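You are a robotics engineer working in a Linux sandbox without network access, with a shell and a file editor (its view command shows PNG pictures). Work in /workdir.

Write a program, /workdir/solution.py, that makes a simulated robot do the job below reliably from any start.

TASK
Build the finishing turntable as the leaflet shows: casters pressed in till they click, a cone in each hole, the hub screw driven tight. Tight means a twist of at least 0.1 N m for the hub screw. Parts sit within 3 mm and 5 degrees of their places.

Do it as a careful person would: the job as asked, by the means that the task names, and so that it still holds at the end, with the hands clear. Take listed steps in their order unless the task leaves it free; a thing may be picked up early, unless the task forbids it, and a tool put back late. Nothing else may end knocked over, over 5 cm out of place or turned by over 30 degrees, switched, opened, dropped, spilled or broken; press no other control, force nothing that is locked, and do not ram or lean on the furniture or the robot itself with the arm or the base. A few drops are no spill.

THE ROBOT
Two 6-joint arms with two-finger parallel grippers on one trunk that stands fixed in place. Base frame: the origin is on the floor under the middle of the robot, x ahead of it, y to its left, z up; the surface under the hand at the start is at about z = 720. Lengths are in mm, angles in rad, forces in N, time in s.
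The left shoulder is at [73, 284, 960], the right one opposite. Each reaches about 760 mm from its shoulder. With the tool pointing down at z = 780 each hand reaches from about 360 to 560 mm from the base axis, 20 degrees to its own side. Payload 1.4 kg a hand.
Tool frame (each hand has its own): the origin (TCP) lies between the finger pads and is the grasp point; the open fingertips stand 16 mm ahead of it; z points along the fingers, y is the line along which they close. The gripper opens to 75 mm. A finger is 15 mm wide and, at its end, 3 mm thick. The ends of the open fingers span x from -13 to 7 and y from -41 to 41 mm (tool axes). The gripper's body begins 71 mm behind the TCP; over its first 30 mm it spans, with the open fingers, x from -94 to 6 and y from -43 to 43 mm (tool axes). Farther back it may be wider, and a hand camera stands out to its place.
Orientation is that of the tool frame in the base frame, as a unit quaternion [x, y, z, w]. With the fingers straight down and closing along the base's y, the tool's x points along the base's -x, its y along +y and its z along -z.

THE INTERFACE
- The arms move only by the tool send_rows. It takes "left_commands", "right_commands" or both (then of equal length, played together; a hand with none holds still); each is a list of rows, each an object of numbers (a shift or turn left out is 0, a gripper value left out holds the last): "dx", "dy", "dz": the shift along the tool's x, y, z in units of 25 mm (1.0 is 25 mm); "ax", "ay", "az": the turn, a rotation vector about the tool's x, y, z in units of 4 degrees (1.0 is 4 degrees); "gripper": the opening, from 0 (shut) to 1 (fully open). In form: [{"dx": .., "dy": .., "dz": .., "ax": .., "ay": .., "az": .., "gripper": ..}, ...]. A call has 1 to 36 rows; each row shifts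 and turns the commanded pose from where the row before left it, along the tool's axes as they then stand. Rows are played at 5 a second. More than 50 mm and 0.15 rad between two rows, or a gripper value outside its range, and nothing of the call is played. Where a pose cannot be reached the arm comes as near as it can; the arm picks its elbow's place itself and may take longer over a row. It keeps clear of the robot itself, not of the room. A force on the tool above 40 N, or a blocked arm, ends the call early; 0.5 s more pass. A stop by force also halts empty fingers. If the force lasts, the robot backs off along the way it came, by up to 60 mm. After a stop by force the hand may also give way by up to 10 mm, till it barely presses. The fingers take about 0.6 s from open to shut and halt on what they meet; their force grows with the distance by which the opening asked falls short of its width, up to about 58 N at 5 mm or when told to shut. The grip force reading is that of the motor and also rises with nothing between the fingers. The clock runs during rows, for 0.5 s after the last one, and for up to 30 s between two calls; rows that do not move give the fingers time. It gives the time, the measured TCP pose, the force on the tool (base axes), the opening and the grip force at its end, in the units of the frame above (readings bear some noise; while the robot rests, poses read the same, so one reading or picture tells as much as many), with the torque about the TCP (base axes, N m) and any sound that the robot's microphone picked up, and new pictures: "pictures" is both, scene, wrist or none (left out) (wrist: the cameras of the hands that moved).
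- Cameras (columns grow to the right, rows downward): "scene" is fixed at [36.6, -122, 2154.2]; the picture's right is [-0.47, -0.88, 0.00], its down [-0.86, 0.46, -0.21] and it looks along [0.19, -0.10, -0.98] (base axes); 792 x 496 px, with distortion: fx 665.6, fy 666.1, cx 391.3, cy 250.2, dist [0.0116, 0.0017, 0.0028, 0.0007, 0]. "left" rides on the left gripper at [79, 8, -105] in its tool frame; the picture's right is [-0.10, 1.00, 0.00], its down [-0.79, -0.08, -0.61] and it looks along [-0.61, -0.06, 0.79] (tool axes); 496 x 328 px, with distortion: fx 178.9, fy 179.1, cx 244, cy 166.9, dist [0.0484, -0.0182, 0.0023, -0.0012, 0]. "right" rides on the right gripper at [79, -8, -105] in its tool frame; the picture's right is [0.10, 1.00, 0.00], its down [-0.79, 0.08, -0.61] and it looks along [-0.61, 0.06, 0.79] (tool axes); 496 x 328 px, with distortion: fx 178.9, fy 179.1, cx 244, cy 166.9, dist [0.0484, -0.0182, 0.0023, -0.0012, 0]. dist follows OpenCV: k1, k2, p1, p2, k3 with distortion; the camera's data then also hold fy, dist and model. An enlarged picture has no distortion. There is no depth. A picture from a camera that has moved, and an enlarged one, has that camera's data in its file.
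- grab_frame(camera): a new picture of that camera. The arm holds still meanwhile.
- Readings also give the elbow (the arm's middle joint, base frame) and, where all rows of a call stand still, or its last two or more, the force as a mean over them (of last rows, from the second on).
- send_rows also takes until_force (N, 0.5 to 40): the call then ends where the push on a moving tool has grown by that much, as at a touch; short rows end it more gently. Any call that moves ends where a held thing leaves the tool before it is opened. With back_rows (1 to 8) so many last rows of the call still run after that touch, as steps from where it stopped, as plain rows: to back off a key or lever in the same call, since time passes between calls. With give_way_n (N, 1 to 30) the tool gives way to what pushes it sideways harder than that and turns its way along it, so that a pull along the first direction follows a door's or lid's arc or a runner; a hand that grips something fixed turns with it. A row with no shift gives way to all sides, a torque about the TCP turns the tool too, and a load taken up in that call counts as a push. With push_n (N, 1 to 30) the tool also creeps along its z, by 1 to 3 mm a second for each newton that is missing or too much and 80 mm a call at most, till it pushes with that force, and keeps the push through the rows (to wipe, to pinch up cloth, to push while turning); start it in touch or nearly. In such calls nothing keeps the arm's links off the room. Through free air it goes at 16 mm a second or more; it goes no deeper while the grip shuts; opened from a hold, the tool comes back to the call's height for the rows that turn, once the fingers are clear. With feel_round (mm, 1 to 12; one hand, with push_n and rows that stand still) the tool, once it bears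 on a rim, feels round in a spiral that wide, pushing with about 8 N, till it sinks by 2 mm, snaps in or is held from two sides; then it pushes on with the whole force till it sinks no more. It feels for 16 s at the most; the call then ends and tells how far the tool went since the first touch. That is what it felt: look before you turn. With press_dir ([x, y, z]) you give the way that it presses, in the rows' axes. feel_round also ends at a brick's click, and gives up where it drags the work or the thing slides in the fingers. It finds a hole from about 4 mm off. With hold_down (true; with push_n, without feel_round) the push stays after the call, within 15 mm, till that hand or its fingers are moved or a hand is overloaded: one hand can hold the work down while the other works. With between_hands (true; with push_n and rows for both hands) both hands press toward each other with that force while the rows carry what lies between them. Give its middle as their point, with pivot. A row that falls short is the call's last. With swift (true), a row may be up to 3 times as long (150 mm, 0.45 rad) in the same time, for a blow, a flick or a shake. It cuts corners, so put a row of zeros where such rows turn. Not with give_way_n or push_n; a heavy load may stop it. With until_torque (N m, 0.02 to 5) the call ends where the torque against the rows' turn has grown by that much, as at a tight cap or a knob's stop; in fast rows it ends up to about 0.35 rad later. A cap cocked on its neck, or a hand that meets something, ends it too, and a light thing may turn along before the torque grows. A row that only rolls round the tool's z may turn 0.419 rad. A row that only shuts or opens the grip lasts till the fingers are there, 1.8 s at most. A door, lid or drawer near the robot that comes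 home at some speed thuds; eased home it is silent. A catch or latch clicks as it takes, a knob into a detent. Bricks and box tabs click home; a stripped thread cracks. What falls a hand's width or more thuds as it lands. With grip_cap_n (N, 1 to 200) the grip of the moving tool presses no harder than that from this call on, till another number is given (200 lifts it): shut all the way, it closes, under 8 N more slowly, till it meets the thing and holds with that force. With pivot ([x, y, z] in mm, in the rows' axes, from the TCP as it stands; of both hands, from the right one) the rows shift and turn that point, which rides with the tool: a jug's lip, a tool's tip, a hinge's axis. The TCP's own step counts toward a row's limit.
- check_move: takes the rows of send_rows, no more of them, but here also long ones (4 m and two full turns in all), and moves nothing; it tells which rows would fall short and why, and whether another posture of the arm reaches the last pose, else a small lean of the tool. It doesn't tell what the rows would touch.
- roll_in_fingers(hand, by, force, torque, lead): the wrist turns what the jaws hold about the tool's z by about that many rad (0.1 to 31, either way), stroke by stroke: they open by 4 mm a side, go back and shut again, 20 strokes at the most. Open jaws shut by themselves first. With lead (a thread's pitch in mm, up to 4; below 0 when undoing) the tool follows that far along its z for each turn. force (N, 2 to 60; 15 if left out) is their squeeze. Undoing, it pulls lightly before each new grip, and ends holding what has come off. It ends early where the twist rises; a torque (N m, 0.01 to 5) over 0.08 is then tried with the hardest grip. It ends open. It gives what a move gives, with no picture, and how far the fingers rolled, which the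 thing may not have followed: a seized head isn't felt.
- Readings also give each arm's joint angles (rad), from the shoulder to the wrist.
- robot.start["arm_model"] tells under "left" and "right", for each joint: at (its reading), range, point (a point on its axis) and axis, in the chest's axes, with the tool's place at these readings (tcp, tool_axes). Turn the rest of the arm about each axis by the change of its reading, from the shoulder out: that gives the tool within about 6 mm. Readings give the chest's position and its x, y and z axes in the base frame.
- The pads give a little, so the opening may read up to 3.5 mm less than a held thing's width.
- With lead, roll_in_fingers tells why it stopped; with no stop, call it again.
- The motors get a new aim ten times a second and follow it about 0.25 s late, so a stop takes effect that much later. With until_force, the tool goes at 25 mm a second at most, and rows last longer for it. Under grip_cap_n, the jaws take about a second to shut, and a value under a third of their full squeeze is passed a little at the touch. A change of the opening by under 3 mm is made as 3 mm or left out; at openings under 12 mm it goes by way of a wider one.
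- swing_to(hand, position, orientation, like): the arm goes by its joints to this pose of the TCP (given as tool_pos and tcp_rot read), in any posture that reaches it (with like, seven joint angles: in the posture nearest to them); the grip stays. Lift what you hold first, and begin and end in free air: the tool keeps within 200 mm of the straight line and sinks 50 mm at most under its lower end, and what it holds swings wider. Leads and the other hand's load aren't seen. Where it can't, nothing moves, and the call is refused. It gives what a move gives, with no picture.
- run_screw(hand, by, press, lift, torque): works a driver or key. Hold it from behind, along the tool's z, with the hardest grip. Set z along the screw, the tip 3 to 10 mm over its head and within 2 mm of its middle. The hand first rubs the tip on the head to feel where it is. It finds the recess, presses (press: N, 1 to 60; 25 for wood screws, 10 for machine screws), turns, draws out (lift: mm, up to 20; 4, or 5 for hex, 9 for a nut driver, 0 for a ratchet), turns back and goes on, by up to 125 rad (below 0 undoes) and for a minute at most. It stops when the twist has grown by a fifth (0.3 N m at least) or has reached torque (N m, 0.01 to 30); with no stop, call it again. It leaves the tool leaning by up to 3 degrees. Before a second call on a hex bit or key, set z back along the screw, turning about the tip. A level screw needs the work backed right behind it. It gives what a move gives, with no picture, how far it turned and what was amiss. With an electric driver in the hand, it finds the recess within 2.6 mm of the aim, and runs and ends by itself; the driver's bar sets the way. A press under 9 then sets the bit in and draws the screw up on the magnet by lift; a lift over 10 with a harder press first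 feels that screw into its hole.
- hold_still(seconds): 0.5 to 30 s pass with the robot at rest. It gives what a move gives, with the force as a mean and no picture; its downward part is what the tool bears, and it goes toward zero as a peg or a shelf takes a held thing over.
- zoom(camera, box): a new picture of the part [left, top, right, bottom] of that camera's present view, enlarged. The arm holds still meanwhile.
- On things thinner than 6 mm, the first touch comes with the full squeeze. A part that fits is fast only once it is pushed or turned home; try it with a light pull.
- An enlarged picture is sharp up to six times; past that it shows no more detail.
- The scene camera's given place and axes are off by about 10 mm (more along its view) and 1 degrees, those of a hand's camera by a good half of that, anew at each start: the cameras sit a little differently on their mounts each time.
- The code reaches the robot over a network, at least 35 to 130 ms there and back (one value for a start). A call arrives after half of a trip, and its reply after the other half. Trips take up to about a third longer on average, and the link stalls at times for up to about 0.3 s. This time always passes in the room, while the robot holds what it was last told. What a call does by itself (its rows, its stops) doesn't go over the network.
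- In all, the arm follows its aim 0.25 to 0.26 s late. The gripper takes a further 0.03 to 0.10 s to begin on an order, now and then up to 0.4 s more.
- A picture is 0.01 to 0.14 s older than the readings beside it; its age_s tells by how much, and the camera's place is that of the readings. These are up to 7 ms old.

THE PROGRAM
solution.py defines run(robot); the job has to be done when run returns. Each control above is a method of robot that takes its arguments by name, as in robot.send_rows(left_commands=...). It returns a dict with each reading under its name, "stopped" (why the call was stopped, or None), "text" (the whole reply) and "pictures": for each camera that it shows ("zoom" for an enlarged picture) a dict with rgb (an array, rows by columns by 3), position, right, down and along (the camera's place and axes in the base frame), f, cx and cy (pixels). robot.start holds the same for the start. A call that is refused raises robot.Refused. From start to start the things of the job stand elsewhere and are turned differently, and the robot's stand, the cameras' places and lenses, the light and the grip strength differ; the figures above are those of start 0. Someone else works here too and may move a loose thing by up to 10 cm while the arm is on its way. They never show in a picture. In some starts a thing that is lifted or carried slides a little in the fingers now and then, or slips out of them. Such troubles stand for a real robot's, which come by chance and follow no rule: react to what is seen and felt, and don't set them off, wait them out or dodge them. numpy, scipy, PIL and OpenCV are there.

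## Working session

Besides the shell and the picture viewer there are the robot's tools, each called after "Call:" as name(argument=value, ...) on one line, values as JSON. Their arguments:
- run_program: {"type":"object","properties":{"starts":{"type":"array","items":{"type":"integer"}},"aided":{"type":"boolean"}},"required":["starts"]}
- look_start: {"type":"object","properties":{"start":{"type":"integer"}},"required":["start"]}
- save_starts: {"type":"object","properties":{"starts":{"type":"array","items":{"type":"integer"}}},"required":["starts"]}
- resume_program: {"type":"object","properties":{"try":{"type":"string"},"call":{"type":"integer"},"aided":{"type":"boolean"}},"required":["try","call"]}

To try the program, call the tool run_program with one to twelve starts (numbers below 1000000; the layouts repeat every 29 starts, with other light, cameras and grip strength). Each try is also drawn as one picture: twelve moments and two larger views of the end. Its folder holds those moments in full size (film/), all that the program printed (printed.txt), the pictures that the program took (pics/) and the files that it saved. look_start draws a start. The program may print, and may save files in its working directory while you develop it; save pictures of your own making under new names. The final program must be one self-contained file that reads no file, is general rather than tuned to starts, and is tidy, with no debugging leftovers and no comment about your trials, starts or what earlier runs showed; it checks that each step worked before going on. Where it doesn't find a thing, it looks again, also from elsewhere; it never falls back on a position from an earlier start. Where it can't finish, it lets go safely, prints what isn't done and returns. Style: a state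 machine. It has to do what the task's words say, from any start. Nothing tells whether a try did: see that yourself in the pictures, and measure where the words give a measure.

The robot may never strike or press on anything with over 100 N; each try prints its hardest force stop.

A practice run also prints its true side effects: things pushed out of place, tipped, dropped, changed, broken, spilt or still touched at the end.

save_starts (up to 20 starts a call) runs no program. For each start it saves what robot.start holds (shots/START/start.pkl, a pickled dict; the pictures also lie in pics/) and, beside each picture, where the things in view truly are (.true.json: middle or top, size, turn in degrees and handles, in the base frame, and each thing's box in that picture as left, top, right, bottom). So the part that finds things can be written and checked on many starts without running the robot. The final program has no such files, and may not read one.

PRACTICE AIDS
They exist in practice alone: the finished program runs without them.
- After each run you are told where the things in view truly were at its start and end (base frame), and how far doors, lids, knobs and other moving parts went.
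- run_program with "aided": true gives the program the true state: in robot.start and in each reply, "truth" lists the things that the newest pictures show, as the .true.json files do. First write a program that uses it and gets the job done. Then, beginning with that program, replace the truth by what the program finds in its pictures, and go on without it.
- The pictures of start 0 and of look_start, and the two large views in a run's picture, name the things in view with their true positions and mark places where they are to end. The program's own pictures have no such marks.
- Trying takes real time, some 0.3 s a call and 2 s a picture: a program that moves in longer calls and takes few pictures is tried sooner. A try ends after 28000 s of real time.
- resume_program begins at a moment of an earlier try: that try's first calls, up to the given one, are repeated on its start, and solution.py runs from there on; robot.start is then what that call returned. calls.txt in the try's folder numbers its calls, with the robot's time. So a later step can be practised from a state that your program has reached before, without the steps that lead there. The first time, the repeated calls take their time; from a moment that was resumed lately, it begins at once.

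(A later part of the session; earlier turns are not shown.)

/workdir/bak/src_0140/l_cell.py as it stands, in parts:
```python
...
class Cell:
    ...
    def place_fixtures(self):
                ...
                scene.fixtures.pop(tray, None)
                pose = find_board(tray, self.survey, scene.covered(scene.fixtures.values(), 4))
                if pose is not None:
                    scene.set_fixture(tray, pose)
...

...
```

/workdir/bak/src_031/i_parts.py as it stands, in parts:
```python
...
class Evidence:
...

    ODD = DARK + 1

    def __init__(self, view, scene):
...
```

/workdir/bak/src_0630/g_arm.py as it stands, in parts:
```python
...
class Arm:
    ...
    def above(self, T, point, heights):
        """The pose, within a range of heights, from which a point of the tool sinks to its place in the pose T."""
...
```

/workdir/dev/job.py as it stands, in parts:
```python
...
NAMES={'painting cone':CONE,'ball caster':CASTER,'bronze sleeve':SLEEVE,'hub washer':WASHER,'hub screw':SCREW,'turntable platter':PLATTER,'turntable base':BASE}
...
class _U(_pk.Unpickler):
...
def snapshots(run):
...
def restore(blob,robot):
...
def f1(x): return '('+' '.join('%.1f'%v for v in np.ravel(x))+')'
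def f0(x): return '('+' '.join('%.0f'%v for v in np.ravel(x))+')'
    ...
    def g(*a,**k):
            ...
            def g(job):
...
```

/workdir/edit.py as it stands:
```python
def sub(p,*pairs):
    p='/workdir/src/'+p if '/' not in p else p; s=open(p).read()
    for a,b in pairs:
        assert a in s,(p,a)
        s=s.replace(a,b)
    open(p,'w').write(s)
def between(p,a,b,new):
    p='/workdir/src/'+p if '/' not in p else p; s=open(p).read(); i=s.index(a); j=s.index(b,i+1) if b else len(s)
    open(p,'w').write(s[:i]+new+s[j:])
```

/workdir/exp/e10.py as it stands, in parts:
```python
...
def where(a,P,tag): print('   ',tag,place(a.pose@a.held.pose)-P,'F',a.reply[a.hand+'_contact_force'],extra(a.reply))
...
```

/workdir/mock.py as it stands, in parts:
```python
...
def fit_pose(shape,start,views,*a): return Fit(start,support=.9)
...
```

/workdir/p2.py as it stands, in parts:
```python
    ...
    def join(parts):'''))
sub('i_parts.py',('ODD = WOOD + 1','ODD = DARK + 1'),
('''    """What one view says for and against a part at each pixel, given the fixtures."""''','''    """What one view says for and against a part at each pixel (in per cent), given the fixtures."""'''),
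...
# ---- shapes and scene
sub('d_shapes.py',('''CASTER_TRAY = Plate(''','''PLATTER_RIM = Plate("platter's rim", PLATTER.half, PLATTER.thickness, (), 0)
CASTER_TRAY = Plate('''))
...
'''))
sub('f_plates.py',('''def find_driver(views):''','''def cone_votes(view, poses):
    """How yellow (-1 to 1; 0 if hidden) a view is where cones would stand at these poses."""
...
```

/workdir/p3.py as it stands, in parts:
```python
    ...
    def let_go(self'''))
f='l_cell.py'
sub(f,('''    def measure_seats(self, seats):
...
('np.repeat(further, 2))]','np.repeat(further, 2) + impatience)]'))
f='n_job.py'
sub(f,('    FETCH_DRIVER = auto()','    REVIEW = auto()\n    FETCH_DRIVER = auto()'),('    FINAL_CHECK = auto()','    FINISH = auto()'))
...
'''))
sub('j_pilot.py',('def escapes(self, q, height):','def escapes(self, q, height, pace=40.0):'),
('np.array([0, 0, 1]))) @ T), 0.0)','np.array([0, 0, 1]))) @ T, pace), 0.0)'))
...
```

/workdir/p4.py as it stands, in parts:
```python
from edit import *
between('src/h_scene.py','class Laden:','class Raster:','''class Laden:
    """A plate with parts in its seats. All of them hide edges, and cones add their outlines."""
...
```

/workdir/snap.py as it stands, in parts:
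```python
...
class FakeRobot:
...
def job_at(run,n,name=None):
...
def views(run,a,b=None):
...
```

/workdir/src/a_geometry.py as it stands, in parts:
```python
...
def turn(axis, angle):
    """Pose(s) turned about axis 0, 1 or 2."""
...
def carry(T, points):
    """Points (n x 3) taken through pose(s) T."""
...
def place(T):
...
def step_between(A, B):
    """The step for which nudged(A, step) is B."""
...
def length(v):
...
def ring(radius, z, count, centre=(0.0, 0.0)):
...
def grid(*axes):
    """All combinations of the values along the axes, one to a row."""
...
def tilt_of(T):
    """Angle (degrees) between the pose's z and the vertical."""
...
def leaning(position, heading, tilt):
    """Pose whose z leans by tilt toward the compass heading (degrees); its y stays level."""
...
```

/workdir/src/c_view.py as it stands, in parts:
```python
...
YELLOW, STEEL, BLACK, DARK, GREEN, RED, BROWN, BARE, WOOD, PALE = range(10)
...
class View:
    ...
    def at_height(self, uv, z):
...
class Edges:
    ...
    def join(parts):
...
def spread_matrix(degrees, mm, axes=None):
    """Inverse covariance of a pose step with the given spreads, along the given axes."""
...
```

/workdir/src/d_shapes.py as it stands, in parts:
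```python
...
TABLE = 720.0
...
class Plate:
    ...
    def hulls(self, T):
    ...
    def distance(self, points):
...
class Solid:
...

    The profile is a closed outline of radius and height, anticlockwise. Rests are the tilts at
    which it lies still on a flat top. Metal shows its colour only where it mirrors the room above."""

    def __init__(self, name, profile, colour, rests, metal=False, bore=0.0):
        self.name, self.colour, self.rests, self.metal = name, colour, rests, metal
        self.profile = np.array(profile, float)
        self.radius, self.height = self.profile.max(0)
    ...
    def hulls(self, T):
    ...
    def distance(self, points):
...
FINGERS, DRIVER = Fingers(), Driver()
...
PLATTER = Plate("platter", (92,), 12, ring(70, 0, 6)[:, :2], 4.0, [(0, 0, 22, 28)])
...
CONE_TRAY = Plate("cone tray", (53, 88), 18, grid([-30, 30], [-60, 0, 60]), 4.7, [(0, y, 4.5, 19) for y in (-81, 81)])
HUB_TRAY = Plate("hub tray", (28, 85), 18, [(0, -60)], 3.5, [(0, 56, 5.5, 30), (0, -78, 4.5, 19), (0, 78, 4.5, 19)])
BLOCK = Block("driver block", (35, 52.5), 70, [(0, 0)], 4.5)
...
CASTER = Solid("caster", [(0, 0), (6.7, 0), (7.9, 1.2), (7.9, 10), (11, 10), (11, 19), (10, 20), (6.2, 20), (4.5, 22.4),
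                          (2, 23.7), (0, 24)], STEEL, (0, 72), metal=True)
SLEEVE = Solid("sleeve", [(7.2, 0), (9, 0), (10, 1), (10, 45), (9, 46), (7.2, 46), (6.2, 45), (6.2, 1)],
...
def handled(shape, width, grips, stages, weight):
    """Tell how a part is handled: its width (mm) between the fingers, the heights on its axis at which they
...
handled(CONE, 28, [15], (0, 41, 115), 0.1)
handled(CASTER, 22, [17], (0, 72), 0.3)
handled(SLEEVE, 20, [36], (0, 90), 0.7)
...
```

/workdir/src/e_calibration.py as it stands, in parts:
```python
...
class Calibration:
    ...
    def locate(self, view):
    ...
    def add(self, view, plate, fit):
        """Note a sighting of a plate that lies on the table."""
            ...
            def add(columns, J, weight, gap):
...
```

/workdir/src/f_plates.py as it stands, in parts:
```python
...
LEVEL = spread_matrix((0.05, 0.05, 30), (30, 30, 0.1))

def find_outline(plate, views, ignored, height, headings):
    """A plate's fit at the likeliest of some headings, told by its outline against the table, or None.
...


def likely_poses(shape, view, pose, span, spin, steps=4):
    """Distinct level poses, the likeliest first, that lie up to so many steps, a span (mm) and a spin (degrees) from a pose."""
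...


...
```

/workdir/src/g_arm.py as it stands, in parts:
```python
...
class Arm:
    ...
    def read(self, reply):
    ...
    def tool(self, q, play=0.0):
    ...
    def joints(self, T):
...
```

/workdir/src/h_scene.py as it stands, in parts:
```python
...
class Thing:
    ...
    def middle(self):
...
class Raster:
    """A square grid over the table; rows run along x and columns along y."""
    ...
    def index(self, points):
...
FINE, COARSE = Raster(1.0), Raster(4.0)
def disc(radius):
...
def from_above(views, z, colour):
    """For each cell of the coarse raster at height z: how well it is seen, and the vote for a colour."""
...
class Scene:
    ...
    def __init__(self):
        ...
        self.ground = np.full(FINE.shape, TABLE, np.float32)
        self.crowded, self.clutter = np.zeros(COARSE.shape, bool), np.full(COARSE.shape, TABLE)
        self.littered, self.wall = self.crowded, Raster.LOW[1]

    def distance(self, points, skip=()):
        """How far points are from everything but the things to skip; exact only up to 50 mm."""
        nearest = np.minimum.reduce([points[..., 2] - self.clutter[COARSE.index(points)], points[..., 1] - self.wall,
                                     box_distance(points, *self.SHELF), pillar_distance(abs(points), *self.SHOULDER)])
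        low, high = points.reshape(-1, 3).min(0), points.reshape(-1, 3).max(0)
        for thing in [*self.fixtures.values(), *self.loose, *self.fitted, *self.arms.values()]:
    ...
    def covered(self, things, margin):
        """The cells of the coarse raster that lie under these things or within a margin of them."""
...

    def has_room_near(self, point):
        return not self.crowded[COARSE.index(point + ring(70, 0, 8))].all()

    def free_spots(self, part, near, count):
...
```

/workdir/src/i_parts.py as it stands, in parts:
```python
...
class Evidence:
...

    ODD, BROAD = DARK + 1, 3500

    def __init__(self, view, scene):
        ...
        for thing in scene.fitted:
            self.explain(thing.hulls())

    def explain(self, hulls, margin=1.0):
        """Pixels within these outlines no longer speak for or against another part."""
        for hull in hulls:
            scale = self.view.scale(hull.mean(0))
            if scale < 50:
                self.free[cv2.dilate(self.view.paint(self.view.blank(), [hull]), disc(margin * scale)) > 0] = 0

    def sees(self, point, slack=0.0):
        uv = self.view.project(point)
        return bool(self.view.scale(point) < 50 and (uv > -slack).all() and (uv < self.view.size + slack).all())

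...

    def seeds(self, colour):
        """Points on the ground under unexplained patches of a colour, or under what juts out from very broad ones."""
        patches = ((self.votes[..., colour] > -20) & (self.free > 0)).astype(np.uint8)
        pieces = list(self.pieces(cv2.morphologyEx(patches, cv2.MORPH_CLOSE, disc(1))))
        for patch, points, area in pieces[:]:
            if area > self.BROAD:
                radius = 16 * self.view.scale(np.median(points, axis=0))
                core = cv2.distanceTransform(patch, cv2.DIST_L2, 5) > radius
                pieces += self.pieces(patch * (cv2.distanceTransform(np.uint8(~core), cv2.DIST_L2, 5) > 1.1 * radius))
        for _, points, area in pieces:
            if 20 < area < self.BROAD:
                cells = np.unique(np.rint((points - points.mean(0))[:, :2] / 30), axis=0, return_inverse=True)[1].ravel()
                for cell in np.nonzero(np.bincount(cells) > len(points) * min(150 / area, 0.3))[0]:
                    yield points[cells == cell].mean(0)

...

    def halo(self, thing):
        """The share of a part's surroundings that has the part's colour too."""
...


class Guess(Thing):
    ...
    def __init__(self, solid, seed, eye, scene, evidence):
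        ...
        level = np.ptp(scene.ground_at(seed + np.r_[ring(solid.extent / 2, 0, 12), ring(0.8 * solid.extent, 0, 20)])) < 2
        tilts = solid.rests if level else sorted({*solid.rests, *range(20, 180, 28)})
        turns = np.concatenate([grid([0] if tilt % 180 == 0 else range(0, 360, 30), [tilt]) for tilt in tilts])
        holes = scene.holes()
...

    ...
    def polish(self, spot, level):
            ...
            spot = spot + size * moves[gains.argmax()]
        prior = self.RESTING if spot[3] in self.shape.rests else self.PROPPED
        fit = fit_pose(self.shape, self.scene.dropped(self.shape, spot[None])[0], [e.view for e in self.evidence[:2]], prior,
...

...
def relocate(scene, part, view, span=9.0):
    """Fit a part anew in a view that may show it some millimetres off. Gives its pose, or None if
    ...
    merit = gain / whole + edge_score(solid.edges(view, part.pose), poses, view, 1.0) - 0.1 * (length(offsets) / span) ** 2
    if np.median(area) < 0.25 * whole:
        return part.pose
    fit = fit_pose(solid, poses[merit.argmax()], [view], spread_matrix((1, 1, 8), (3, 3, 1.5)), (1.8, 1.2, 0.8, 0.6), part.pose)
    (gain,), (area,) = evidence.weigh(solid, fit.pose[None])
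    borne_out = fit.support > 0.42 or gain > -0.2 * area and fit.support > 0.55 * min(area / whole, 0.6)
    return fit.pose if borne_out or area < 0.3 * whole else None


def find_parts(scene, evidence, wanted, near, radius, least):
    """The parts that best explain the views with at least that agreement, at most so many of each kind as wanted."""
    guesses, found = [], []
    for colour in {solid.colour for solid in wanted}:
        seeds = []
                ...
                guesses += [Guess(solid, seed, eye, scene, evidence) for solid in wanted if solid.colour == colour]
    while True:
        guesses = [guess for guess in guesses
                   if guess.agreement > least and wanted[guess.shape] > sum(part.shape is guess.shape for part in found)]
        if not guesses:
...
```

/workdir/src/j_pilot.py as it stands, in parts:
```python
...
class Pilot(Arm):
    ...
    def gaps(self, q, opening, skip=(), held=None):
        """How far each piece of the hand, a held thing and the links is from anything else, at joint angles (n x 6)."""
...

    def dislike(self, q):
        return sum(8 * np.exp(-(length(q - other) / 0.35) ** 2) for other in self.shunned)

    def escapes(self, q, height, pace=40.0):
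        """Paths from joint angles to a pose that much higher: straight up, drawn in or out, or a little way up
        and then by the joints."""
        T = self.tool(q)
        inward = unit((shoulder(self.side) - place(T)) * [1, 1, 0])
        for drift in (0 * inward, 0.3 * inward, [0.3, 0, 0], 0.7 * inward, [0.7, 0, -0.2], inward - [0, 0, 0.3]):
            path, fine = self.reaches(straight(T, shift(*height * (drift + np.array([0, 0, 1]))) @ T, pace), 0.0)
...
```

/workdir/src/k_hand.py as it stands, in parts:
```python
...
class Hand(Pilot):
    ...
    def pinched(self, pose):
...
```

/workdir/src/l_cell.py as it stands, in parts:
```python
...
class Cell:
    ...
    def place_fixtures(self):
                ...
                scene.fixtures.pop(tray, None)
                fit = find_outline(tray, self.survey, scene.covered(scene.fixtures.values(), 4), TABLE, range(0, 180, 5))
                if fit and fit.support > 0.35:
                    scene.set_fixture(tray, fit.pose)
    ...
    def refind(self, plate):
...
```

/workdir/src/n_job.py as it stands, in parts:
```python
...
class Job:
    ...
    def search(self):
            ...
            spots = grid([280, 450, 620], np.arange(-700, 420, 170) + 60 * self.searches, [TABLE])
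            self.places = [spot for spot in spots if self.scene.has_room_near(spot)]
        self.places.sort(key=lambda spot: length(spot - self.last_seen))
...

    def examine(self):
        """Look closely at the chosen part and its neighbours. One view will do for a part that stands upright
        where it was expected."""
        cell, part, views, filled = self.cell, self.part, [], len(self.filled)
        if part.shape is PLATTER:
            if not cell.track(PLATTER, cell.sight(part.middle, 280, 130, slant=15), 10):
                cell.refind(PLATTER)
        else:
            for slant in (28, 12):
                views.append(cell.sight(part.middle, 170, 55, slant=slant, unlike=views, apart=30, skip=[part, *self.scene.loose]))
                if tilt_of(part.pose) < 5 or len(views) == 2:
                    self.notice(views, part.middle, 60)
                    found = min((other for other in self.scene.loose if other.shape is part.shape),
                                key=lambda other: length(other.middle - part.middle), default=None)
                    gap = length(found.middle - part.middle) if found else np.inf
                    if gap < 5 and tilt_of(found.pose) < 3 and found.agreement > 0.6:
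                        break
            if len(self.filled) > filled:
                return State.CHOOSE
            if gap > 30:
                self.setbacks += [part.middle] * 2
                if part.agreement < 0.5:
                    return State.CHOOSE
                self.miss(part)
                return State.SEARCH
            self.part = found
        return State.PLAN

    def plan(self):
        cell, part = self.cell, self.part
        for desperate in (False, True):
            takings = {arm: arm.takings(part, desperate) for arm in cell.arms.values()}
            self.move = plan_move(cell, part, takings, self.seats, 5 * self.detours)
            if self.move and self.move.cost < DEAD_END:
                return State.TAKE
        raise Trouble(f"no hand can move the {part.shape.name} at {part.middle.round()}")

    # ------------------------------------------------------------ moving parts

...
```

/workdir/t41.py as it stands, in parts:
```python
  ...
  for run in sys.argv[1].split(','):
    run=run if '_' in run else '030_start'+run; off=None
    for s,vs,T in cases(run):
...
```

View /workdir/view/a.png

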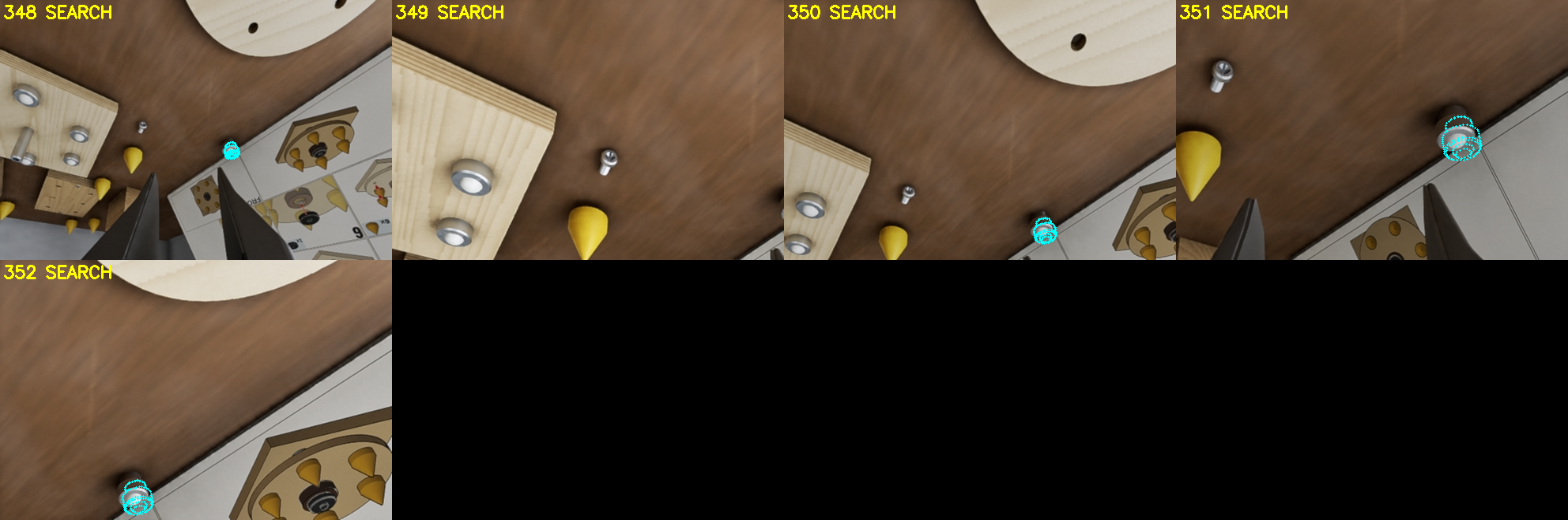

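```bash
cd /workdir && cat > e1.py <<'EOF'
from edit import *
sub('i_parts.py',("            if length((seed - near)[:2]) < radius and not scene.crowded[COARSE.index(seed)] \\\n","            if length((seed - near)[:2]) < radius and scene.crowding[COARSE.index(seed)] < 20 \\\n"),
("""    while True:
        guesses = [guess for guess in guesses
""","""    guesses = [guess for guess in guesses if guess.agreement > least and scene.crowding[COARSE.index(guess.middle)] < 9]
    while True:
        guesses = [guess for guess in guesses
"""))
sub('h_scene.py',("""        self.crowded, self.clutter = np.zeros(COARSE.shape, bool), np.full(COARSE.shape, TABLE)
        self.littered, self.wall = self.crowded, Raster.LOW[1]
""","""        self.crowded, self.clutter = np.zeros(COARSE.shape, bool), np.full(COARSE.shape, TABLE)
        self.littered, self.wall = self.crowded, Raster.LOW[1]

    @property
    def crowding(self):
        \"\"\"How deep (mm) each cell of the coarse raster lies in a crowded patch.\"\"\"
        return COARSE.cell * cv2.distanceTransform(np.uint8(self.crowded), cv2.DIST_L2, 5)
"""))
sub('i_parts.py',("    guesses, found = [], []\n","    guesses, found, crowding = [], [], scene.crowding\n"),("scene.crowding[","crowding["))
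EOF
python e1.py; cat > t57.py <<'EOF'
exec(open('snap.py').read())
job=job_at('031_start1',352); vs=views('031_start1',348,352)
for v in vs: job.cell.calibration.locate(v)
t0=time.time(); job.notice(vs,np.array([650,30,720.]),150); print(time.time()-t0,[(p.shape.name,f0(p.middle),round(p.agreement,2)) for p in job.scene.loose])
job.choose(); print(job.plan()); m=job.move; T=m.taking; arm=m.arm; q=arm.joints(T[None]); g=arm.gaps(q,m.opening,[job.part])[0]
print(f0(job.part.middle),'t%.0f'%tilt_of(job.part.pose),arm.hand,'cost %.0f slant %.0f y %.2f gap %.1f #%d'%(m.cost,180-tilt_of(T),T[2,1],g.min(),g.argmin()),f1(q*10),m.opening,f1(arm.pinched(m.grasp)),'tw %.0f'%np.degrees(np.arcsin(m.grasp[1,2])),m.seat,f0(place(m.setting)),f1(T[:3,1]))
EOF
python t57.py; cat t8.py | head -30; cat data.py
```

```text
snapshot (352, 588.7, 'CHOOSE')
7.690430402755737 [('cone', '(618 -424 744)', np.float64(1.1)), ('cone', '(420 -420 743)', np.float64(1.15)), ('cone', '(560 -192 743)', np.float64(1.0)), ('cone', '(292 -12 743)', np.float64(0.94)), ('washer', '(279 215 726)', np.float64(0.89)), ('sleeve', '(358 247 743)', np.float64(0.69)), ('screw', '(450 2 743)', np.float64(0.38)), ('cone', '(569 -468 745)', np.float64(1.04)), ('cone', '(567 -74 745)', np.float64(1.11)), ('caster', '(679 32 733)', np.float64(0.95)), ('screw', '(554 -23 724)', np.float64(1.63))]
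State.TAKE
(679 32 733) t0 left cost 13 slant 45 y 0.00 gap 9.9 #6 (4.2 13.6 7.3 2.0 16.0 0.7) 36.0 (-0.5 0.0 11.5) tw 0 <__main__.Seat object at 0x7f7f09f22d50> (373 -124 755) (0.3 0.9 0.0)
from data import *
def truth_things(c,run):
    n=int(run.split('start')[1])%29; tr=TRUTH[n]; cal=c.calibration; t={t['name']:t for t in tr}
    P=place(c.scene.fixtures[PLATTER].pose); B=c.scene.fixtures[BASE].pose
    if n==22: F=shift(P[0]-t['turntable platter']['centre'][0],P[1]-t['turntable platter']['centre'][1])
    else: F=truth_frame(c,tr)
    out=[]
    for t in tr:
        if t['name'] in NAMES:
            s=NAMES[t['name']]; p=carry(F,np.array([t['centre']]))[0]; th=Thing(s,leaning(p,0,t['tilt'])@shift(z=-s.height/2)); th.t=t; out.append(th)
    return out
def crop(v,things,P,r=45,size=200):
    k=size/(2*r*v.scale(P)); im=draw(v,things,k); u=v.project(P)*k
    return cv2.getRectSubPix(im,(size,size),(float(u[0]),float(u[1])))
if __name__=='__main__':
  ims=[]; N=0; A={}
  for run in RUNS:
    c=load_cell(run); sc=c.scene; V=[v for v in kept(run,View) if v.tag=='close']; TT=truth_things(c,run)
    for v in V: c.calibration.locate(v)
    for v in V:
        P=v.more['at']; th=min((t for t in TT if t.shape.name==v.more['name']),key=lambda t:length(t.middle-P)); u=v.project(th.middle); m=22*v.scale(th.middle)
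        if length(th.middle-P)>25 or (u<m).any() or (u>v.size-m).any(): continue
        t0=time.time(); parts=find_parts(sc,[Evidence(v,sc)],KIT,th.middle,35); dt=time.time()-t0; N+=1
        p=min(parts,key=lambda p:length(p.middle-th.middle),default=None)
        bad=p is None or p.shape is not th.shape or length(p.middle-th.middle)>10 or abs(tilt_of(p.pose)-th.t['tilt'])>10
        if p and not bad: A.setdefault(p.shape.name,[]).append(p.agreement)
        if bad: print(run,th.shape.name,th.t['tilt'],'->',p and f'{p.shape.name} t{tilt_of(p.pose):.0f} {(p.middle-th.middle).round()} a={p.agreement:.2f}',len(parts),f'{dt:.1f}s'); ims.append(crop(v,parts,th.middle,35,160))
  print(N,{k:np.percentile(a,[0,10,50]) for k,a in A.items()})
  mont('view/a.png',ims[:40],8,(160,160))
from devtools import *
exec(source())
import pickle as _pk,time as _time,os,sys,time
exec(open('/workdir/exp/common.py').read())
class Fake: pass
def start_of(run):
    with open(f'/workdir/runs/{run}/log.pkl','rb') as f: return pickle.load(f)[2]
def blank_cell(run):
    r=Fake(); r.start=start_of(run); return Cell(r)
def load_cell(run,name='cell.pkl'):
    c=blank_cell(run); cal=c.calibration; sc=c.scene
    cal.values,cal.fingers,_,fx,lo,fi,sc.crowded,sc.clutter,sc.wall=pickle.load(open(f'/workdir/runs/{run}/{name}','rb'))
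    for n,T in fx: sc.set_fixture(SHAPES[n],T)
    sc.loose=[Thing(SHAPES[n],T) for n,T in lo]; sc.fitted=[Thing(SHAPES[n],T) for n,T in fi]
    return c
RUNS=['013_start11']+sorted(os.path.basename(r) for r in glob.glob('/workdir/runs/014*'))
TRUTH=pickle.load(open('/workdir/truths.pkl','rb'))
def draw(v,things,k=1,col=(255,255,0)):
    im=cv2.resize(np.ascontiguousarray(v.rgb[...,::-1]),None,fx=k,fy=k)
    for t in things:
        if v.scale(t.middle)<50:
            for u in t.shape.edges(v,t.pose).seen(v,t.pose)[1]:
                if abs(u).max()<3000: cv2.circle(im,tuple(np.rint((u+.5)*k-.5).astype(int)),1,col,-1)
    return im
```

```bash
cd /workdir && cat > t58.py <<'EOF'
exec(open('snap.py').read())
import glob
from t35 import calls
ims=[]
for run in sys.argv[1:]:
    s=next(snapshots(run)); job=restore(s[3],FakeRobot()); sc=job.scene; V=[v for v in views(run,0,s[0])]
    for v in V: job.cell.calibration.locate(v)
    was=sc.fixtures.pop(HUB_TRAY,None); ign=sc.covered(sc.fixtures.values(),4)
    seen,bare=from_above(V,TABLE+18,BARE); wood=from_above(V,TABLE+18,WOOD)[1]; brown=from_above(V,TABLE+18,BROWN)[1]
    fit=find_outline(HUB_TRAY,V,ign,TABLE,range(0,180,5))
    print(run,len(V),was and f0(was.middle),fit and (f0(place(fit.pose)),round(fit.support,2)))
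    im=np.dstack([bare,wood,ign*0.6]); ims.append(cv2.resize((im*255).astype(np.uint8),None,fx=2,fy=2,interpolation=0)[:330])
cv2.imwrite('view/a.png',np.vstack([np.hstack(ims[i:i+2]) for i in range(0,len(ims),2)]))
EOF
python t58.py 031_start18 031_start17 031_start4 030_start2
```

```text
031_start18 32 None ('(530 470 720)', 0.1)
031_start17 32 (287 -106 729) ('(287 -106 720)', 0.52)
031_start4 32 (333 97 729) ('(333 97 720)', 0.55)
030_start2 32 (279 294 729) ('(279 294 720)', 0.52)
```

View /workdir/view/a.png

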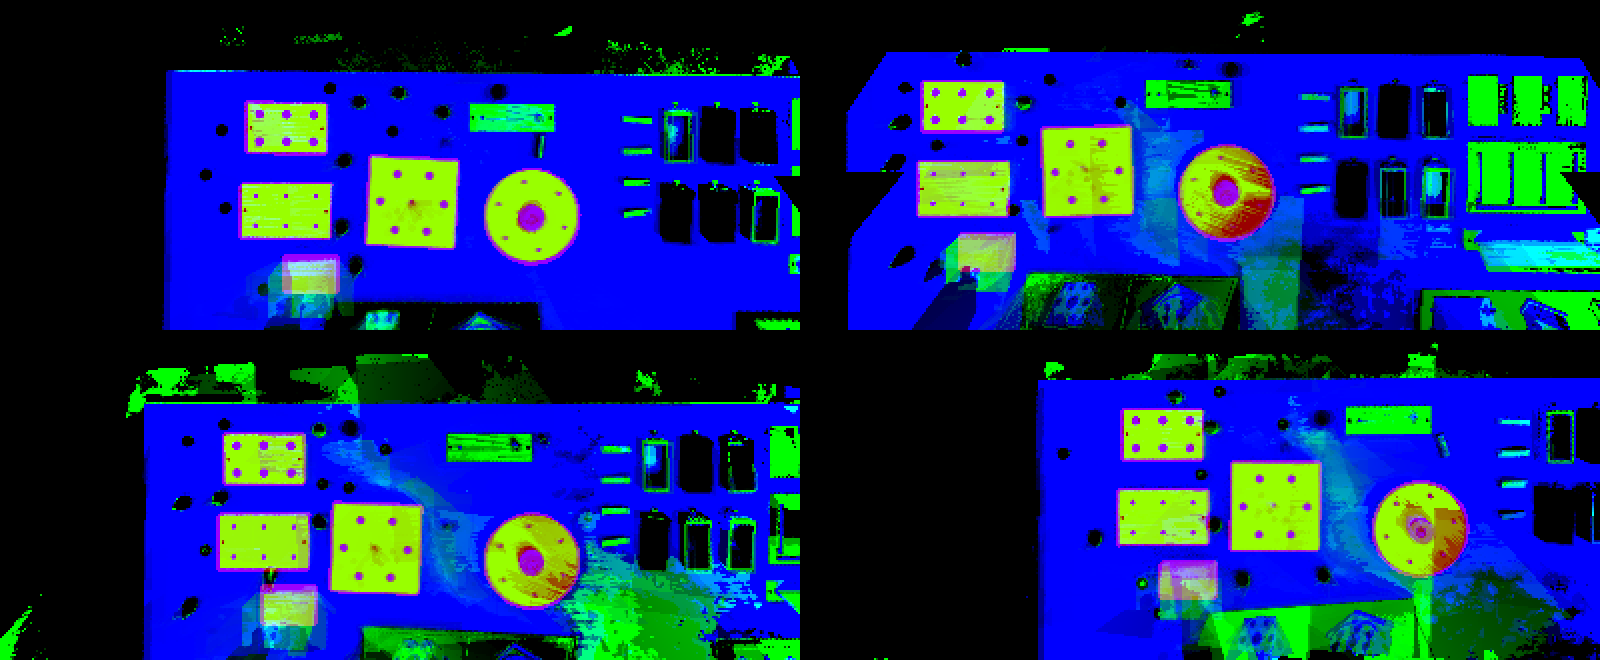

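```bash
cd /workdir && cat > e1.py <<'EOF'
from edit import *
between('f_plates.py','def find_outline','def likely_poses','''def find_outline(plate, views, ignored):
    """A plate's best fit among the likeliest places on the table, told by its outline.
    The ignored cells of the coarse raster speak neither for nor against it."""
    (seen, bare), (_, wood) = (from_above(views, TABLE + plate.thickness, colour) for colour in (BARE, WOOD))
    wooden = np.where((seen > 0.05) & ~ignored, wood - bare, 0).astype(np.float32)
    span, headings = COARSE.cell * np.arange(-34, 35), range(0, 180, 5)
    matches, fits, points = [], [], COARSE.points(TABLE)
    for heading in headings:
        depth = plate.distance(carry(turn(2, -np.radians(heading)), grid(span, span, plate.middle[:, 2]))).reshape(len(span), -1)
        inside, around = depth < -2, (depth > 4) & (depth < 20)
        matches.append(cv2.filter2D(wooden, -1, (inside / inside.sum() - around / around.sum()).astype(np.float32)))
    match, best_heading = np.max(matches, 0), np.argmax(matches, 0)
    for _ in range(3):
        cell = np.unravel_index(match.argmax(), match.shape)
        starts = leaning(np.tile(points[cell], (2, 1)), headings[best_heading[cell]] + np.array([0, 180]), 0)
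        fits += [fit_pose(plate, start, views, LEVEL, (8.0, 4.0, 2.0, 1.2)) for start in starts]
        match[length(points - points[cell]) < plate.extent] = -2
        if max(fit.support for fit in fits) > 0.45:
            break
    return max(fits, key=lambda fit: fit.support)


''')
sub('l_cell.py',("""scene.covered(scene.fixtures.values(), 4), TABLE, range(0, 180, 5))
                if fit and fit.support > 0.35:""","""scene.covered(scene.fixtures.values(), 4))
                if fit.support > 0.3:"""))
EOF
python e1.py; cat > t58.py <<'EOF'
exec(open('snap.py').read())
import glob
def one(run):
    s=next(snapshots(run)); job=restore(s[3],FakeRobot()); sc=job.scene; V=[v for v in views(run,0,s[0])]
    for v in V: job.cell.calibration.locate(v)
    out=[run]
    for k in (BLOCK,DRIVER): sc.fixtures.pop(k,None)
    for tray in (HUB_TRAY,CONE_TRAY):
        was=sc.fixtures.pop(tray,None); t0=time.time(); fit=find_outline(tray,V,sc.covered(sc.fixtures.values(),4))
        out+=[was and f0(place(fit.pose)-place(was.pose))+'%.0f'%np.degrees(length(step_between(fit.pose,was.pose)[:3])),round(fit.support,2),'%.0fs'%(time.time()-t0)]
    print(*out,flush=True)
for d in sorted(glob.glob('runs/03[01]_start*'))[int(sys.argv[1])::3]: one(d[5:])
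EOF
for k in 0 1 2; do python t58.py $k & done; wait
```

```text
030_start11 (-0 -0 0)0 0.69 3s (0 -0 0)180 0.72 3s
030_start0 (-0 0 -0)0 0.56 4s (0 -0 0)0 0.81 3s
030_start10 (-0 -0 0)0 0.48 4s (-0 0 -0)180 0.81 3s
030_start2 (0 0 0)0 0.52 3s (0 0 -0)0 0.67 4s
030_start13 (-0 -0 0)0 0.54 3s (0 0 -0)180 0.73 4s
030_start19 (0 0 0)0 0.44 3s (0 -0 -0)0 0.78 4s
030_start21 (0 0 0)0 0.55 3s (-0 0 -0)180 0.64 4s
030_start6 (0 0 0)0 0.63 3s (0 -0 -0)0 0.84 4s
030_start25 (0 0 0)0 0.58 4s (0 0 0)0 0.77 4s
030_start7 (0 0 0)0 0.5 3s (-0 0 0)180 0.7 4s
031_start1 (0 0 0)0 0.46 4s (0 0 0)180 0.76 3s
030_start9 (-0 0 0)0 0.57 4s (-0 0 0)180 0.75 3s
031_start12 (0 0 0)0 0.5 3s (0 -0 -0)180 0.78 4s
031_start15 (0 0 -0)0 0.6 3s (0 -0 -0)180 0.76 3s
031_start14 (0 0 0)0 0.5 3s (0 -0 -0)180 0.7 3s
031_start17 (0 0 0)0 0.52 4s (-0 0 0)180 0.66 4s
031_start18 None 0.6 3s (0 0 -0)0 0.81 4s
031_start22 (0 -0 0)0 0.47 4s (0 -0 -0)180 0.79 4s
031_start26 (0 0 -0)0 0.49 3s (0 0 -0)0 0.65 4s
031_start3 (0 0 0)0 0.71 4s (0 0 0)180 0.72 4s
031_start4 (0 0 0)0 0.55 4s (0 -0 -0)180 0.76 4s
031_start8 (0 0 0)0 0.61 2s (-0 -0 0)0 0.85 2s
```

```bash
cd /workdir && cat > t59.py <<'EOF'
exec(open('snap.py').read())
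from t35 import calls
import glob,collections
H=collections.defaultdict(set)
for d in sorted(glob.glob('runs/02[5-9]_start*')+glob.glob('runs/03[01]_start*')):
    run=d[5:]; seen=collections.Counter()
    try:
        for n,c in calls(run):
            for t in c[2].get('truth') or []:
                if t['name'] in NAMES and t.get('tilt',0)>8 and t['centre'][2]<762: seen[t['name'],t['tilt'],tuple(t['centre'])]+=1
    except Exception as e: continue
    for (name,tilt,c),k in seen.items():
        if k>=8: H[name].add((tilt,c[2],run[:3]+'/'+run[9:]))
for name,v in H.items():
    by=collections.defaultdict(list)
    for tilt,z,r in sorted(v): by[tilt,z].append(r)
    print(name,'; '.join(f'{t}@{z}x{len(r)}'+(' '+r[0] if len(r)<2 else '') for (t,z),r in by.items()))
EOF
timeout 550 python t59.py
```

```text
painting cone 36@740.0x11; 45@740.0x1 031/4; 63@739.0x1 030/25; 64@739.0x1 030/25; 115@730.0x16
ball caster 71@731.0x2; 72@731.0x3; 90@731.0x2; 155@752.0x1 031/14; 178@732.0x1 031/14; 180@728.0x1 031/8; 180@732.0x1 031/14
bronze sleeve 90@729.0x4
hub washer 42@735.0x1 030/11; 90@737.0x2; 180@724.0x1 030/25
```

```bash
cd /workdir && cat > e1.py <<'EOF'
from edit import *
sub('d_shapes.py',('''    which it lies still on a flat top. Metal shows its colour only where it mirrors the room above."""

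    def __init__(self, name, profile, colour, rests, metal=False, bore=0.0):
        self.name, self.colour, self.rests, self.metal = name, colour, rests, metal
''','''    which it lies still on a flat top, and odd rests the unlikely ones among them. Metal shows its
    colour only where it mirrors the room above."""

    def __init__(self, name, profile, colour, rests, odd_rests=(), metal=False, bore=0.0):
        self.name, self.colour, self.rests, self.odd_rests, self.metal = name, colour, rests, odd_rests, metal
'''),("STEEL, (0, 72), metal=True)","STEEL, (0, 72), (90, 155, 180), metal=True)"),
("handled(CASTER, 22, [17], (0, 72), 0.3)","handled(CASTER, 22, [17], (0, 72, 100), 0.3)"))
sub('i_parts.py',("        tilts = solid.rests if level else sorted({*solid.rests, *range(20, 180, 28)})\n","        tilts = sorted({*solid.rests, *solid.odd_rests, *(() if level else range(20, 180, 28))})\n"),
("prior = self.RESTING if spot[3] in self.shape.rests else self.PROPPED","prior = self.RESTING if spot[3] in self.shape.rests + self.shape.odd_rests else self.PROPPED"))
sub('j_pilot.py',('''    def dislike(self, q):
        return sum(8 * np.exp(-(length(q - other) / 0.35) ** 2) for other in self.shunned)
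''','''    def dislike(self, q):
        """The cost of joint angles near shunned ones, and of closing the fingers along the same line at the same spot."""
        cost, T = 0.0, self.tool(q) if self.shunned else None
        for other in self.shunned:
            S = self.tool(other)
            alike = (length(place(T) - place(S)) < 25) & (abs(T[:, :3, 1] @ S[:3, 1]) > 0.9)
            cost += 8 * np.exp(-(length(q - other) / 0.35) ** 2) + 6 * alike
        return cost
'''))
sub('n_job.py',("                    if gap < 5 and tilt_of(found.pose) < 3 and found.agreement > 0.6:","                    if gap < 5 and tilt_of(found.pose) < 3 and found.agreement > 0.6 and not self.setbacks_at(part):"))
EOF
python e1.py; grep -n "dislike" src/*.py; sed -i "s/run=run if '_' in run else '030_start'+run; off=None/run=run if '_' in run else '031_start'+run; off=None/" t41.py
(for r in 14,8,1 3,4,12,15 17,18,22,26; do ALL=1 python t41.py $r caster > /tmp/o_$r.txt 2>&1 & done; wait; cat /tmp/o_14,8,1.txt /tmp/o_3,4,12,15.txt /tmp/o_17,18,22,26.txt | awk '{print}' | grep -v " t0 a.* \[0\(, 0\)*\]" | cut -c1-120)
```

```text
src/j_pilot.py:54:                + 2 * (q[:, 4] - np.pi / 2) ** 2 + self.dislike(q))
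src/j_pilot.py:56:    def dislike(self, q):
031_start14 364 2 caster t72 a1.39 s0.00 [72]
031_start14 429 2 caster t72 a1.62 s0.00 [72]
031_start14 448 2 caster t72 a0.96 s0.00 [72]
031_start14 466 2 caster t72 a1.49 s0.00 [72]
031_start14 489 2 caster t90 a1.28 s0.00 [90]
031_start14 512 2 caster t72 a1.69 s0.00 [71]
031_start14 830 2 caster t155 a1.32 s0.00 [0, 155]
031_start14 839 2 caster t0 a0.68 s0.00 [0, 155]
031_start14 839 caster t0 a0.68 s0.00 ([501.0, -32.0, 752.0], 155)
031_start14 853 2 caster t155 a1.23 s0.00 [0, 155]
031_start14 861 2 caster t165 a1.01 s0.00 [0, 155]
031_start14 861 caster t165 a1.01 s0.00 ([501.0, -32.0, 752.0], 155)
031_start14 869 2 caster t170 a0.82 s0.00 [0, 155]
031_start14 869 caster t170 a0.82 s0.00 ([501.0, -32.0, 752.0], 155)
031_start14 896 2 caster t180 a0.99 s0.00 [180]
031_start14 920 1 caster t180 a1.43 s0.00 [178]
031_start8 356 1 caster t180 a1.11 s0.00 [180]
031_start8 368 2 caster None [180]
031_start8 368 caster None ([538.0, -392.0, 728.0], 180)
031_start8 381 2 caster None [180]
031_start8 381 caster None ([538.0, -392.0, 728.0], 180)
031_start8 393 2 caster None [180]
031_start8 393 caster None ([538.0, -392.0, 728.0], 180)
031_start8 466 2 caster None [0]
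031_start8 466 caster None ([529.0, 192.0, 743.0], 0)
031_start1 339 2 caster None []
031_start1 483 2 caster None [0]
031_start1 483 caster None ([683.0, 30.0, 732.0], 0)
40 8
031_start4 290 2 caster None []
031_start12 119 2 caster None []
28 0
031_start26 326 2 caster None []
31 0
```

```bash
cd /workdir && python t42.py 031_start1:483 031_start8:368 2>&1 | cut -c1-200
```

```text
031_start1:483 caster (677 34 732) t0 [([683.0, 30.0, 732.0], 0)] crowded False
  seed (680 42 732) False -> (698 42 731) t72 h-31 gain -112 edge -122 a-0.34 ['(271 306)', '(230 289)']
  seed (676 47 732) False -> (684 34 731) t72 h-65 gain -67 edge -100 a-0.21 ['(127 305)', '(218 276)']
  seed (681 8 732) False -> (705 4 730) t72 h-33 gain -154 edge -179 a-0.49 ['(273 286)', '(310 286)']
031_start8:368 caster (542 -393 731) t0 [([538.0, -392.0, 728.0], 180)] crowded False
```

View /workdir/view/a.png

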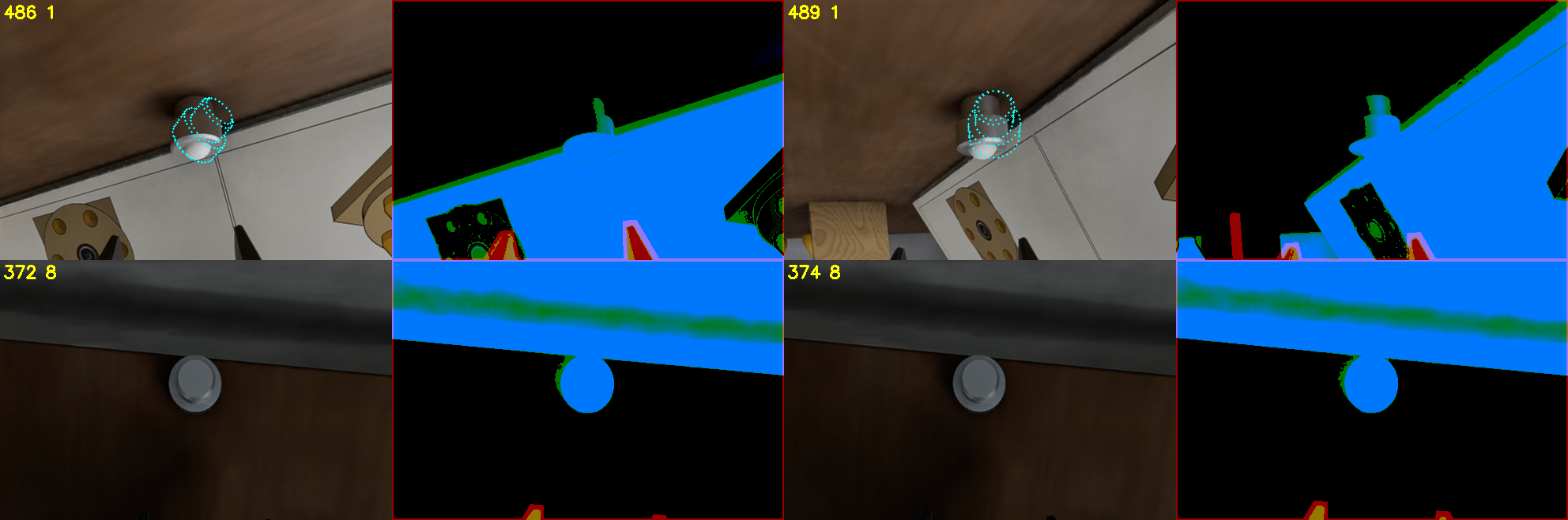

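```bash
cd /workdir && cat > e1.py <<'EOF'
from edit import *
between('i_parts.py','    def seeds(self, colour):','    def halo','''    def seeds(self, colour):
        """Points on the ground under unexplained patches of a colour."""
        patches = ((self.votes[..., colour] > -20) & (self.free > 0)).astype(np.uint8)
        count, labels, stats, _ = cv2.connectedComponentsWithStats(cv2.morphologyEx(patches, cv2.MORPH_CLOSE, disc(1)))
        for label in (label for label in range(1, count) if stats[label, cv2.CC_STAT_AREA] >= 6):
            points = self.view.at_height(np.argwhere(labels == label)[:, ::-1], self.floor[labels == label][:, None] + 12)
            area = len(points) / self.view.scale(points.mean(0)) ** 2
            if 20 < area < 3500:
                cells = np.unique(np.rint((points - points.mean(0))[:, :2] / 30), axis=0, return_inverse=True)[1].ravel()
                for cell in np.nonzero(np.bincount(cells) > len(points) * min(150 / area, 0.3))[0]:
                    yield points[cells == cell].mean(0)

''')
sub('i_parts.py',("    ODD, BROAD = DARK + 1, 3500\n","    ODD = DARK + 1\n"),
("""            self.explain(thing.hulls())

    def explain(""","""            self.explain(thing.hulls())
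        self.explain_greys(scene)

    def explain_greys(self, scene):
        \"\"\"Grey that is too broad for a part, or lies deep in a crowded patch, is the leaflet, the wall or the floor.\"\"\"
        points = self.view.at_height(np.dstack(np.indices(self.free.shape)[::-1]), TABLE)
        scale, grey = self.view.scale(points), self.votes[..., [STEEL, BLACK]].max(2) > -20
        core = cv2.distanceTransform(np.uint8(grey), cv2.DIST_L2, 5) > 24 * scale
        broad = cv2.distanceTransform(np.uint8(~core), cv2.DIST_L2, 5) < 25 * scale
        self.free[grey & (broad | (scene.crowding[COARSE.index(points)] > 12))] = 0

    def explain("""))
EOF
python e1.py; python t42.py 031_start1:483 031_start8:368 2>&1 | cut -c1-200; python t56.py 031_start1 348 353 690 28 | head -8; python t42.py 031_start1:483 031_start8:368 >/dev/null
```

```text
031_start1:483 caster (677 34 732) t0 [([683.0, 30.0, 732.0], 0)] crowded False
  seed (681 6 732) False -> (693 1 731) t90 h-76 gain -112 edge -122 a-1.22 ['(-16 64)', '(43 62)']
031_start8:368 caster (542 -393 731) t0 [([538.0, -392.0, 728.0], 180)] crowded False
  seed (543 -394 732) False -> (543 -394 730) t180 h1 gain 504 edge 184 a1.37 ['(339 338)', '(341 339)']
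  seed (543 -394 732) False -> (543 -394 730) t180 h12 gain 515 edge 182 a1.36 ['(355 352)', '(355 351)']
snapshot (352, 588.7, 'CHOOSE')
348 (678 27 732) False ('(678 33 733)', 't0 a0.90', np.False_)
350 (680 27 732) False ('(678 33 733)', 't0 a0.90', np.False_)
351 (681 27 732) False ('(678 33 733)', 't0 a0.91', np.False_)
352 (681 27 732) False ('(678 33 733)', 't0 a0.90', np.False_)
[[ 0  0  0  0  0]
 [ 0  0  0  0  0]
 [ 0  0  0  0  0]
```

View /workdir/view/a.png

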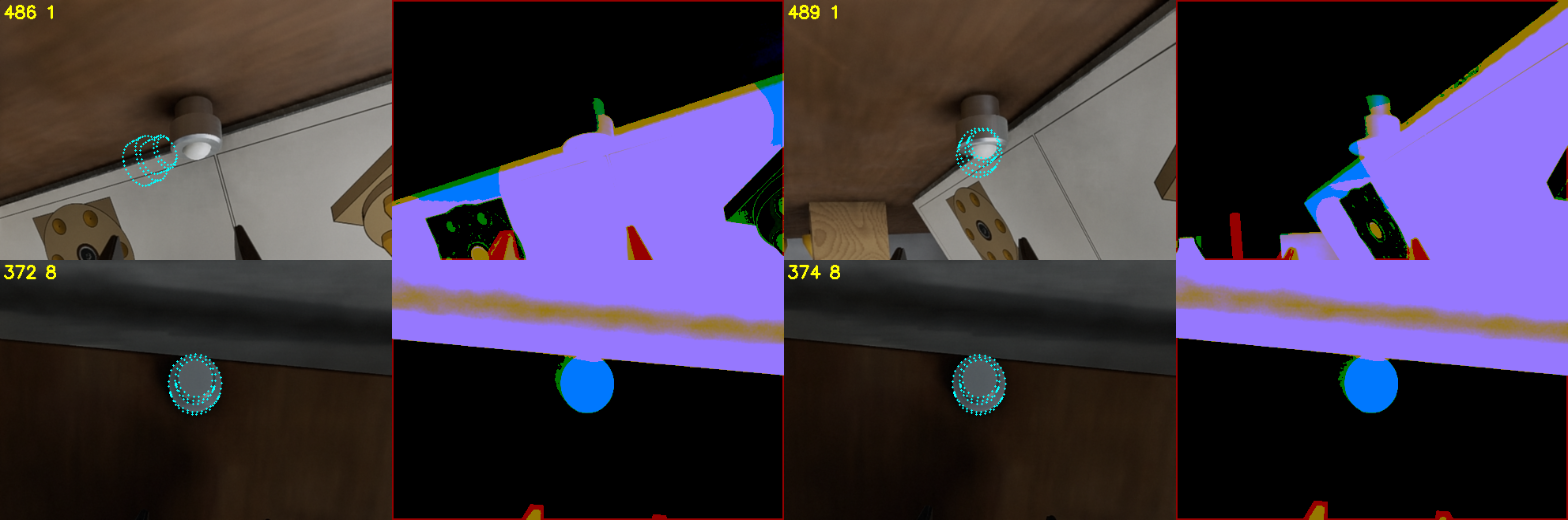

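```bash
cd /workdir && cat > e1.py <<'EOF'
from edit import *
sub('i_parts.py',("""    if np.median(area) < 0.25 * whole:
        return part.pose
    fit = fit_pose(solid, poses[merit.argmax()], [view], spread_matrix((1, 1, 8), (3, 3, 1.5)), (1.8, 1.2, 0.8, 0.6), part.pose)
""","""    fit = fit_pose(solid, poses[merit.argmax()], [view], spread_matrix((1, 1, 8), (3, 3, 1.5)), (1.8, 1.2, 0.8, 0.6), part.pose)
    if np.median(area) < 0.25 * whole:
        return fit.pose if fit.support * fit.in_sight > 0.45 else part.pose
"""))
sub('h_scene.py',("""    def has_room_near(self, point):
        return not self.crowded[COARSE.index(point + ring(70, 0, 8))].all()
""","""    def crowded_round(self, point, radius):
        \"\"\"The share of a circle round a point that is crowded.\"\"\"
        return self.crowded[COARSE.index(point + ring(radius, 0, 12))].mean()
"""))
sub('n_job.py',("self.scene.has_room_near(spot)","self.scene.crowded_round(spot, 70) < 1"))
between('n_job.py','    def examine(self):','    def plan(self):','''    def examine(self):
        """Look closely at the chosen part and its neighbours. In front of the leaflet or the wall, a part may
        not stand out; the hand that takes it then has to bear out the earlier sighting."""
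        cell, part, filled = self.cell, self.part, len(self.filled)
        if part.shape is PLATTER:
            if not cell.track(PLATTER, cell.sight(part.middle, 280, 130, slant=15), 10):
                cell.refind(PLATTER)
            return State.PLAN
        found = self.find_again(part)
        if len(self.filled) > filled:
            return State.CHOOSE
        if found:
            self.part = found
            return State.PLAN
        if part.agreement > 0.6 and self.setbacks_at(part) < 2 and self.scene.crowded_round(part.middle, 30):
            self.scene.loose.append(part)
            return State.PLAN
        self.setbacks += [part.middle] * 2
        if part.agreement < 0.5:
            return State.CHOOSE
        self.miss(part)
        return State.SEARCH

    def find_again(self, part):
        """A part as close views show it, or None. One view will do if it stands upright where it was expected."""
        views = []
        for slant in (28, 12):
            views.append(self.cell.sight(part.middle, 170, 55, slant=slant, unlike=views, apart=30, skip=[part, *self.scene.loose]))
            if len(views) == 2 or tilt_of(part.pose) < 5 and not self.setbacks_at(part):
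                self.notice(views, part.middle, 60)
                found = min((other for other in self.scene.loose if other.shape is part.shape),
                            key=lambda other: length(other.middle - part.middle), default=None)
                gap = length(found.middle - part.middle) if found else np.inf
                if gap < 5 and tilt_of(found.pose) < 3 and found.agreement > 0.6:
                    break
        return found if gap < 30 else None

''')
EOF
python e1.py; cat > t60.py <<'EOF'
exec(open('snap.py').read())
job=job_at('031_start1',483); part=job.part; vs=views('031_start1',484,489)
for v in vs:
    job.cell.calibration.locate(v); p=relocate(job.scene,part,v); print(v.n,p is part.pose,p is not None and f1(place(p)-place(part.pose)))
EOF
python t60.py; (for r in 14,8,1 3,4,12,15 17,18,22,26; do ALL=1 timeout 560 python t41.py $r > /tmp/o_$r.txt 2>&1 & done; wait; cat /tmp/o_14,8,1.txt /tmp/o_3,4,12,15.txt /tmp/o_17,18,22,26.txt | grep -v "^031_start[0-9]* [0-9]* [12] " | cut -c1-120)
```

```text
snapshot (483, 795.2, 'CHOOSE')
486 True (0.0 0.0 0.0)
489 True (0.0 0.0 0.0)
031_start14 839 caster t0 a0.68 s0.00 ([501.0, -32.0, 752.0], 155)
031_start14 861 caster t165 a1.01 s0.00 ([501.0, -32.0, 752.0], 155)
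031_start14 869 caster t170 a0.82 s0.00 ([501.0, -32.0, 752.0], 155)
031_start8 466 caster None ([529.0, 192.0, 743.0], 0)
031_start1 483 caster None ([683.0, 30.0, 732.0], 0)
40 5
031_start3 773 screw None
031_start3 785 screw 1.11
031_start3 809 screw 0.81
031_start4 1133 screw 0.69
031_start4 1158 screw 0.97
031_start12 1095 screw 1.46
031_start12 1118 screw 1.08
031_start12 1319 screw 0.79
031_start12 1337 screw 0.70
031_start15 716 screw 0.95
031_start15 736 screw 1.00
76 0
031_start17 768 screw 1.34
031_start17 796 screw 0.54
031_start22 943 screw 0.94
70 0
```

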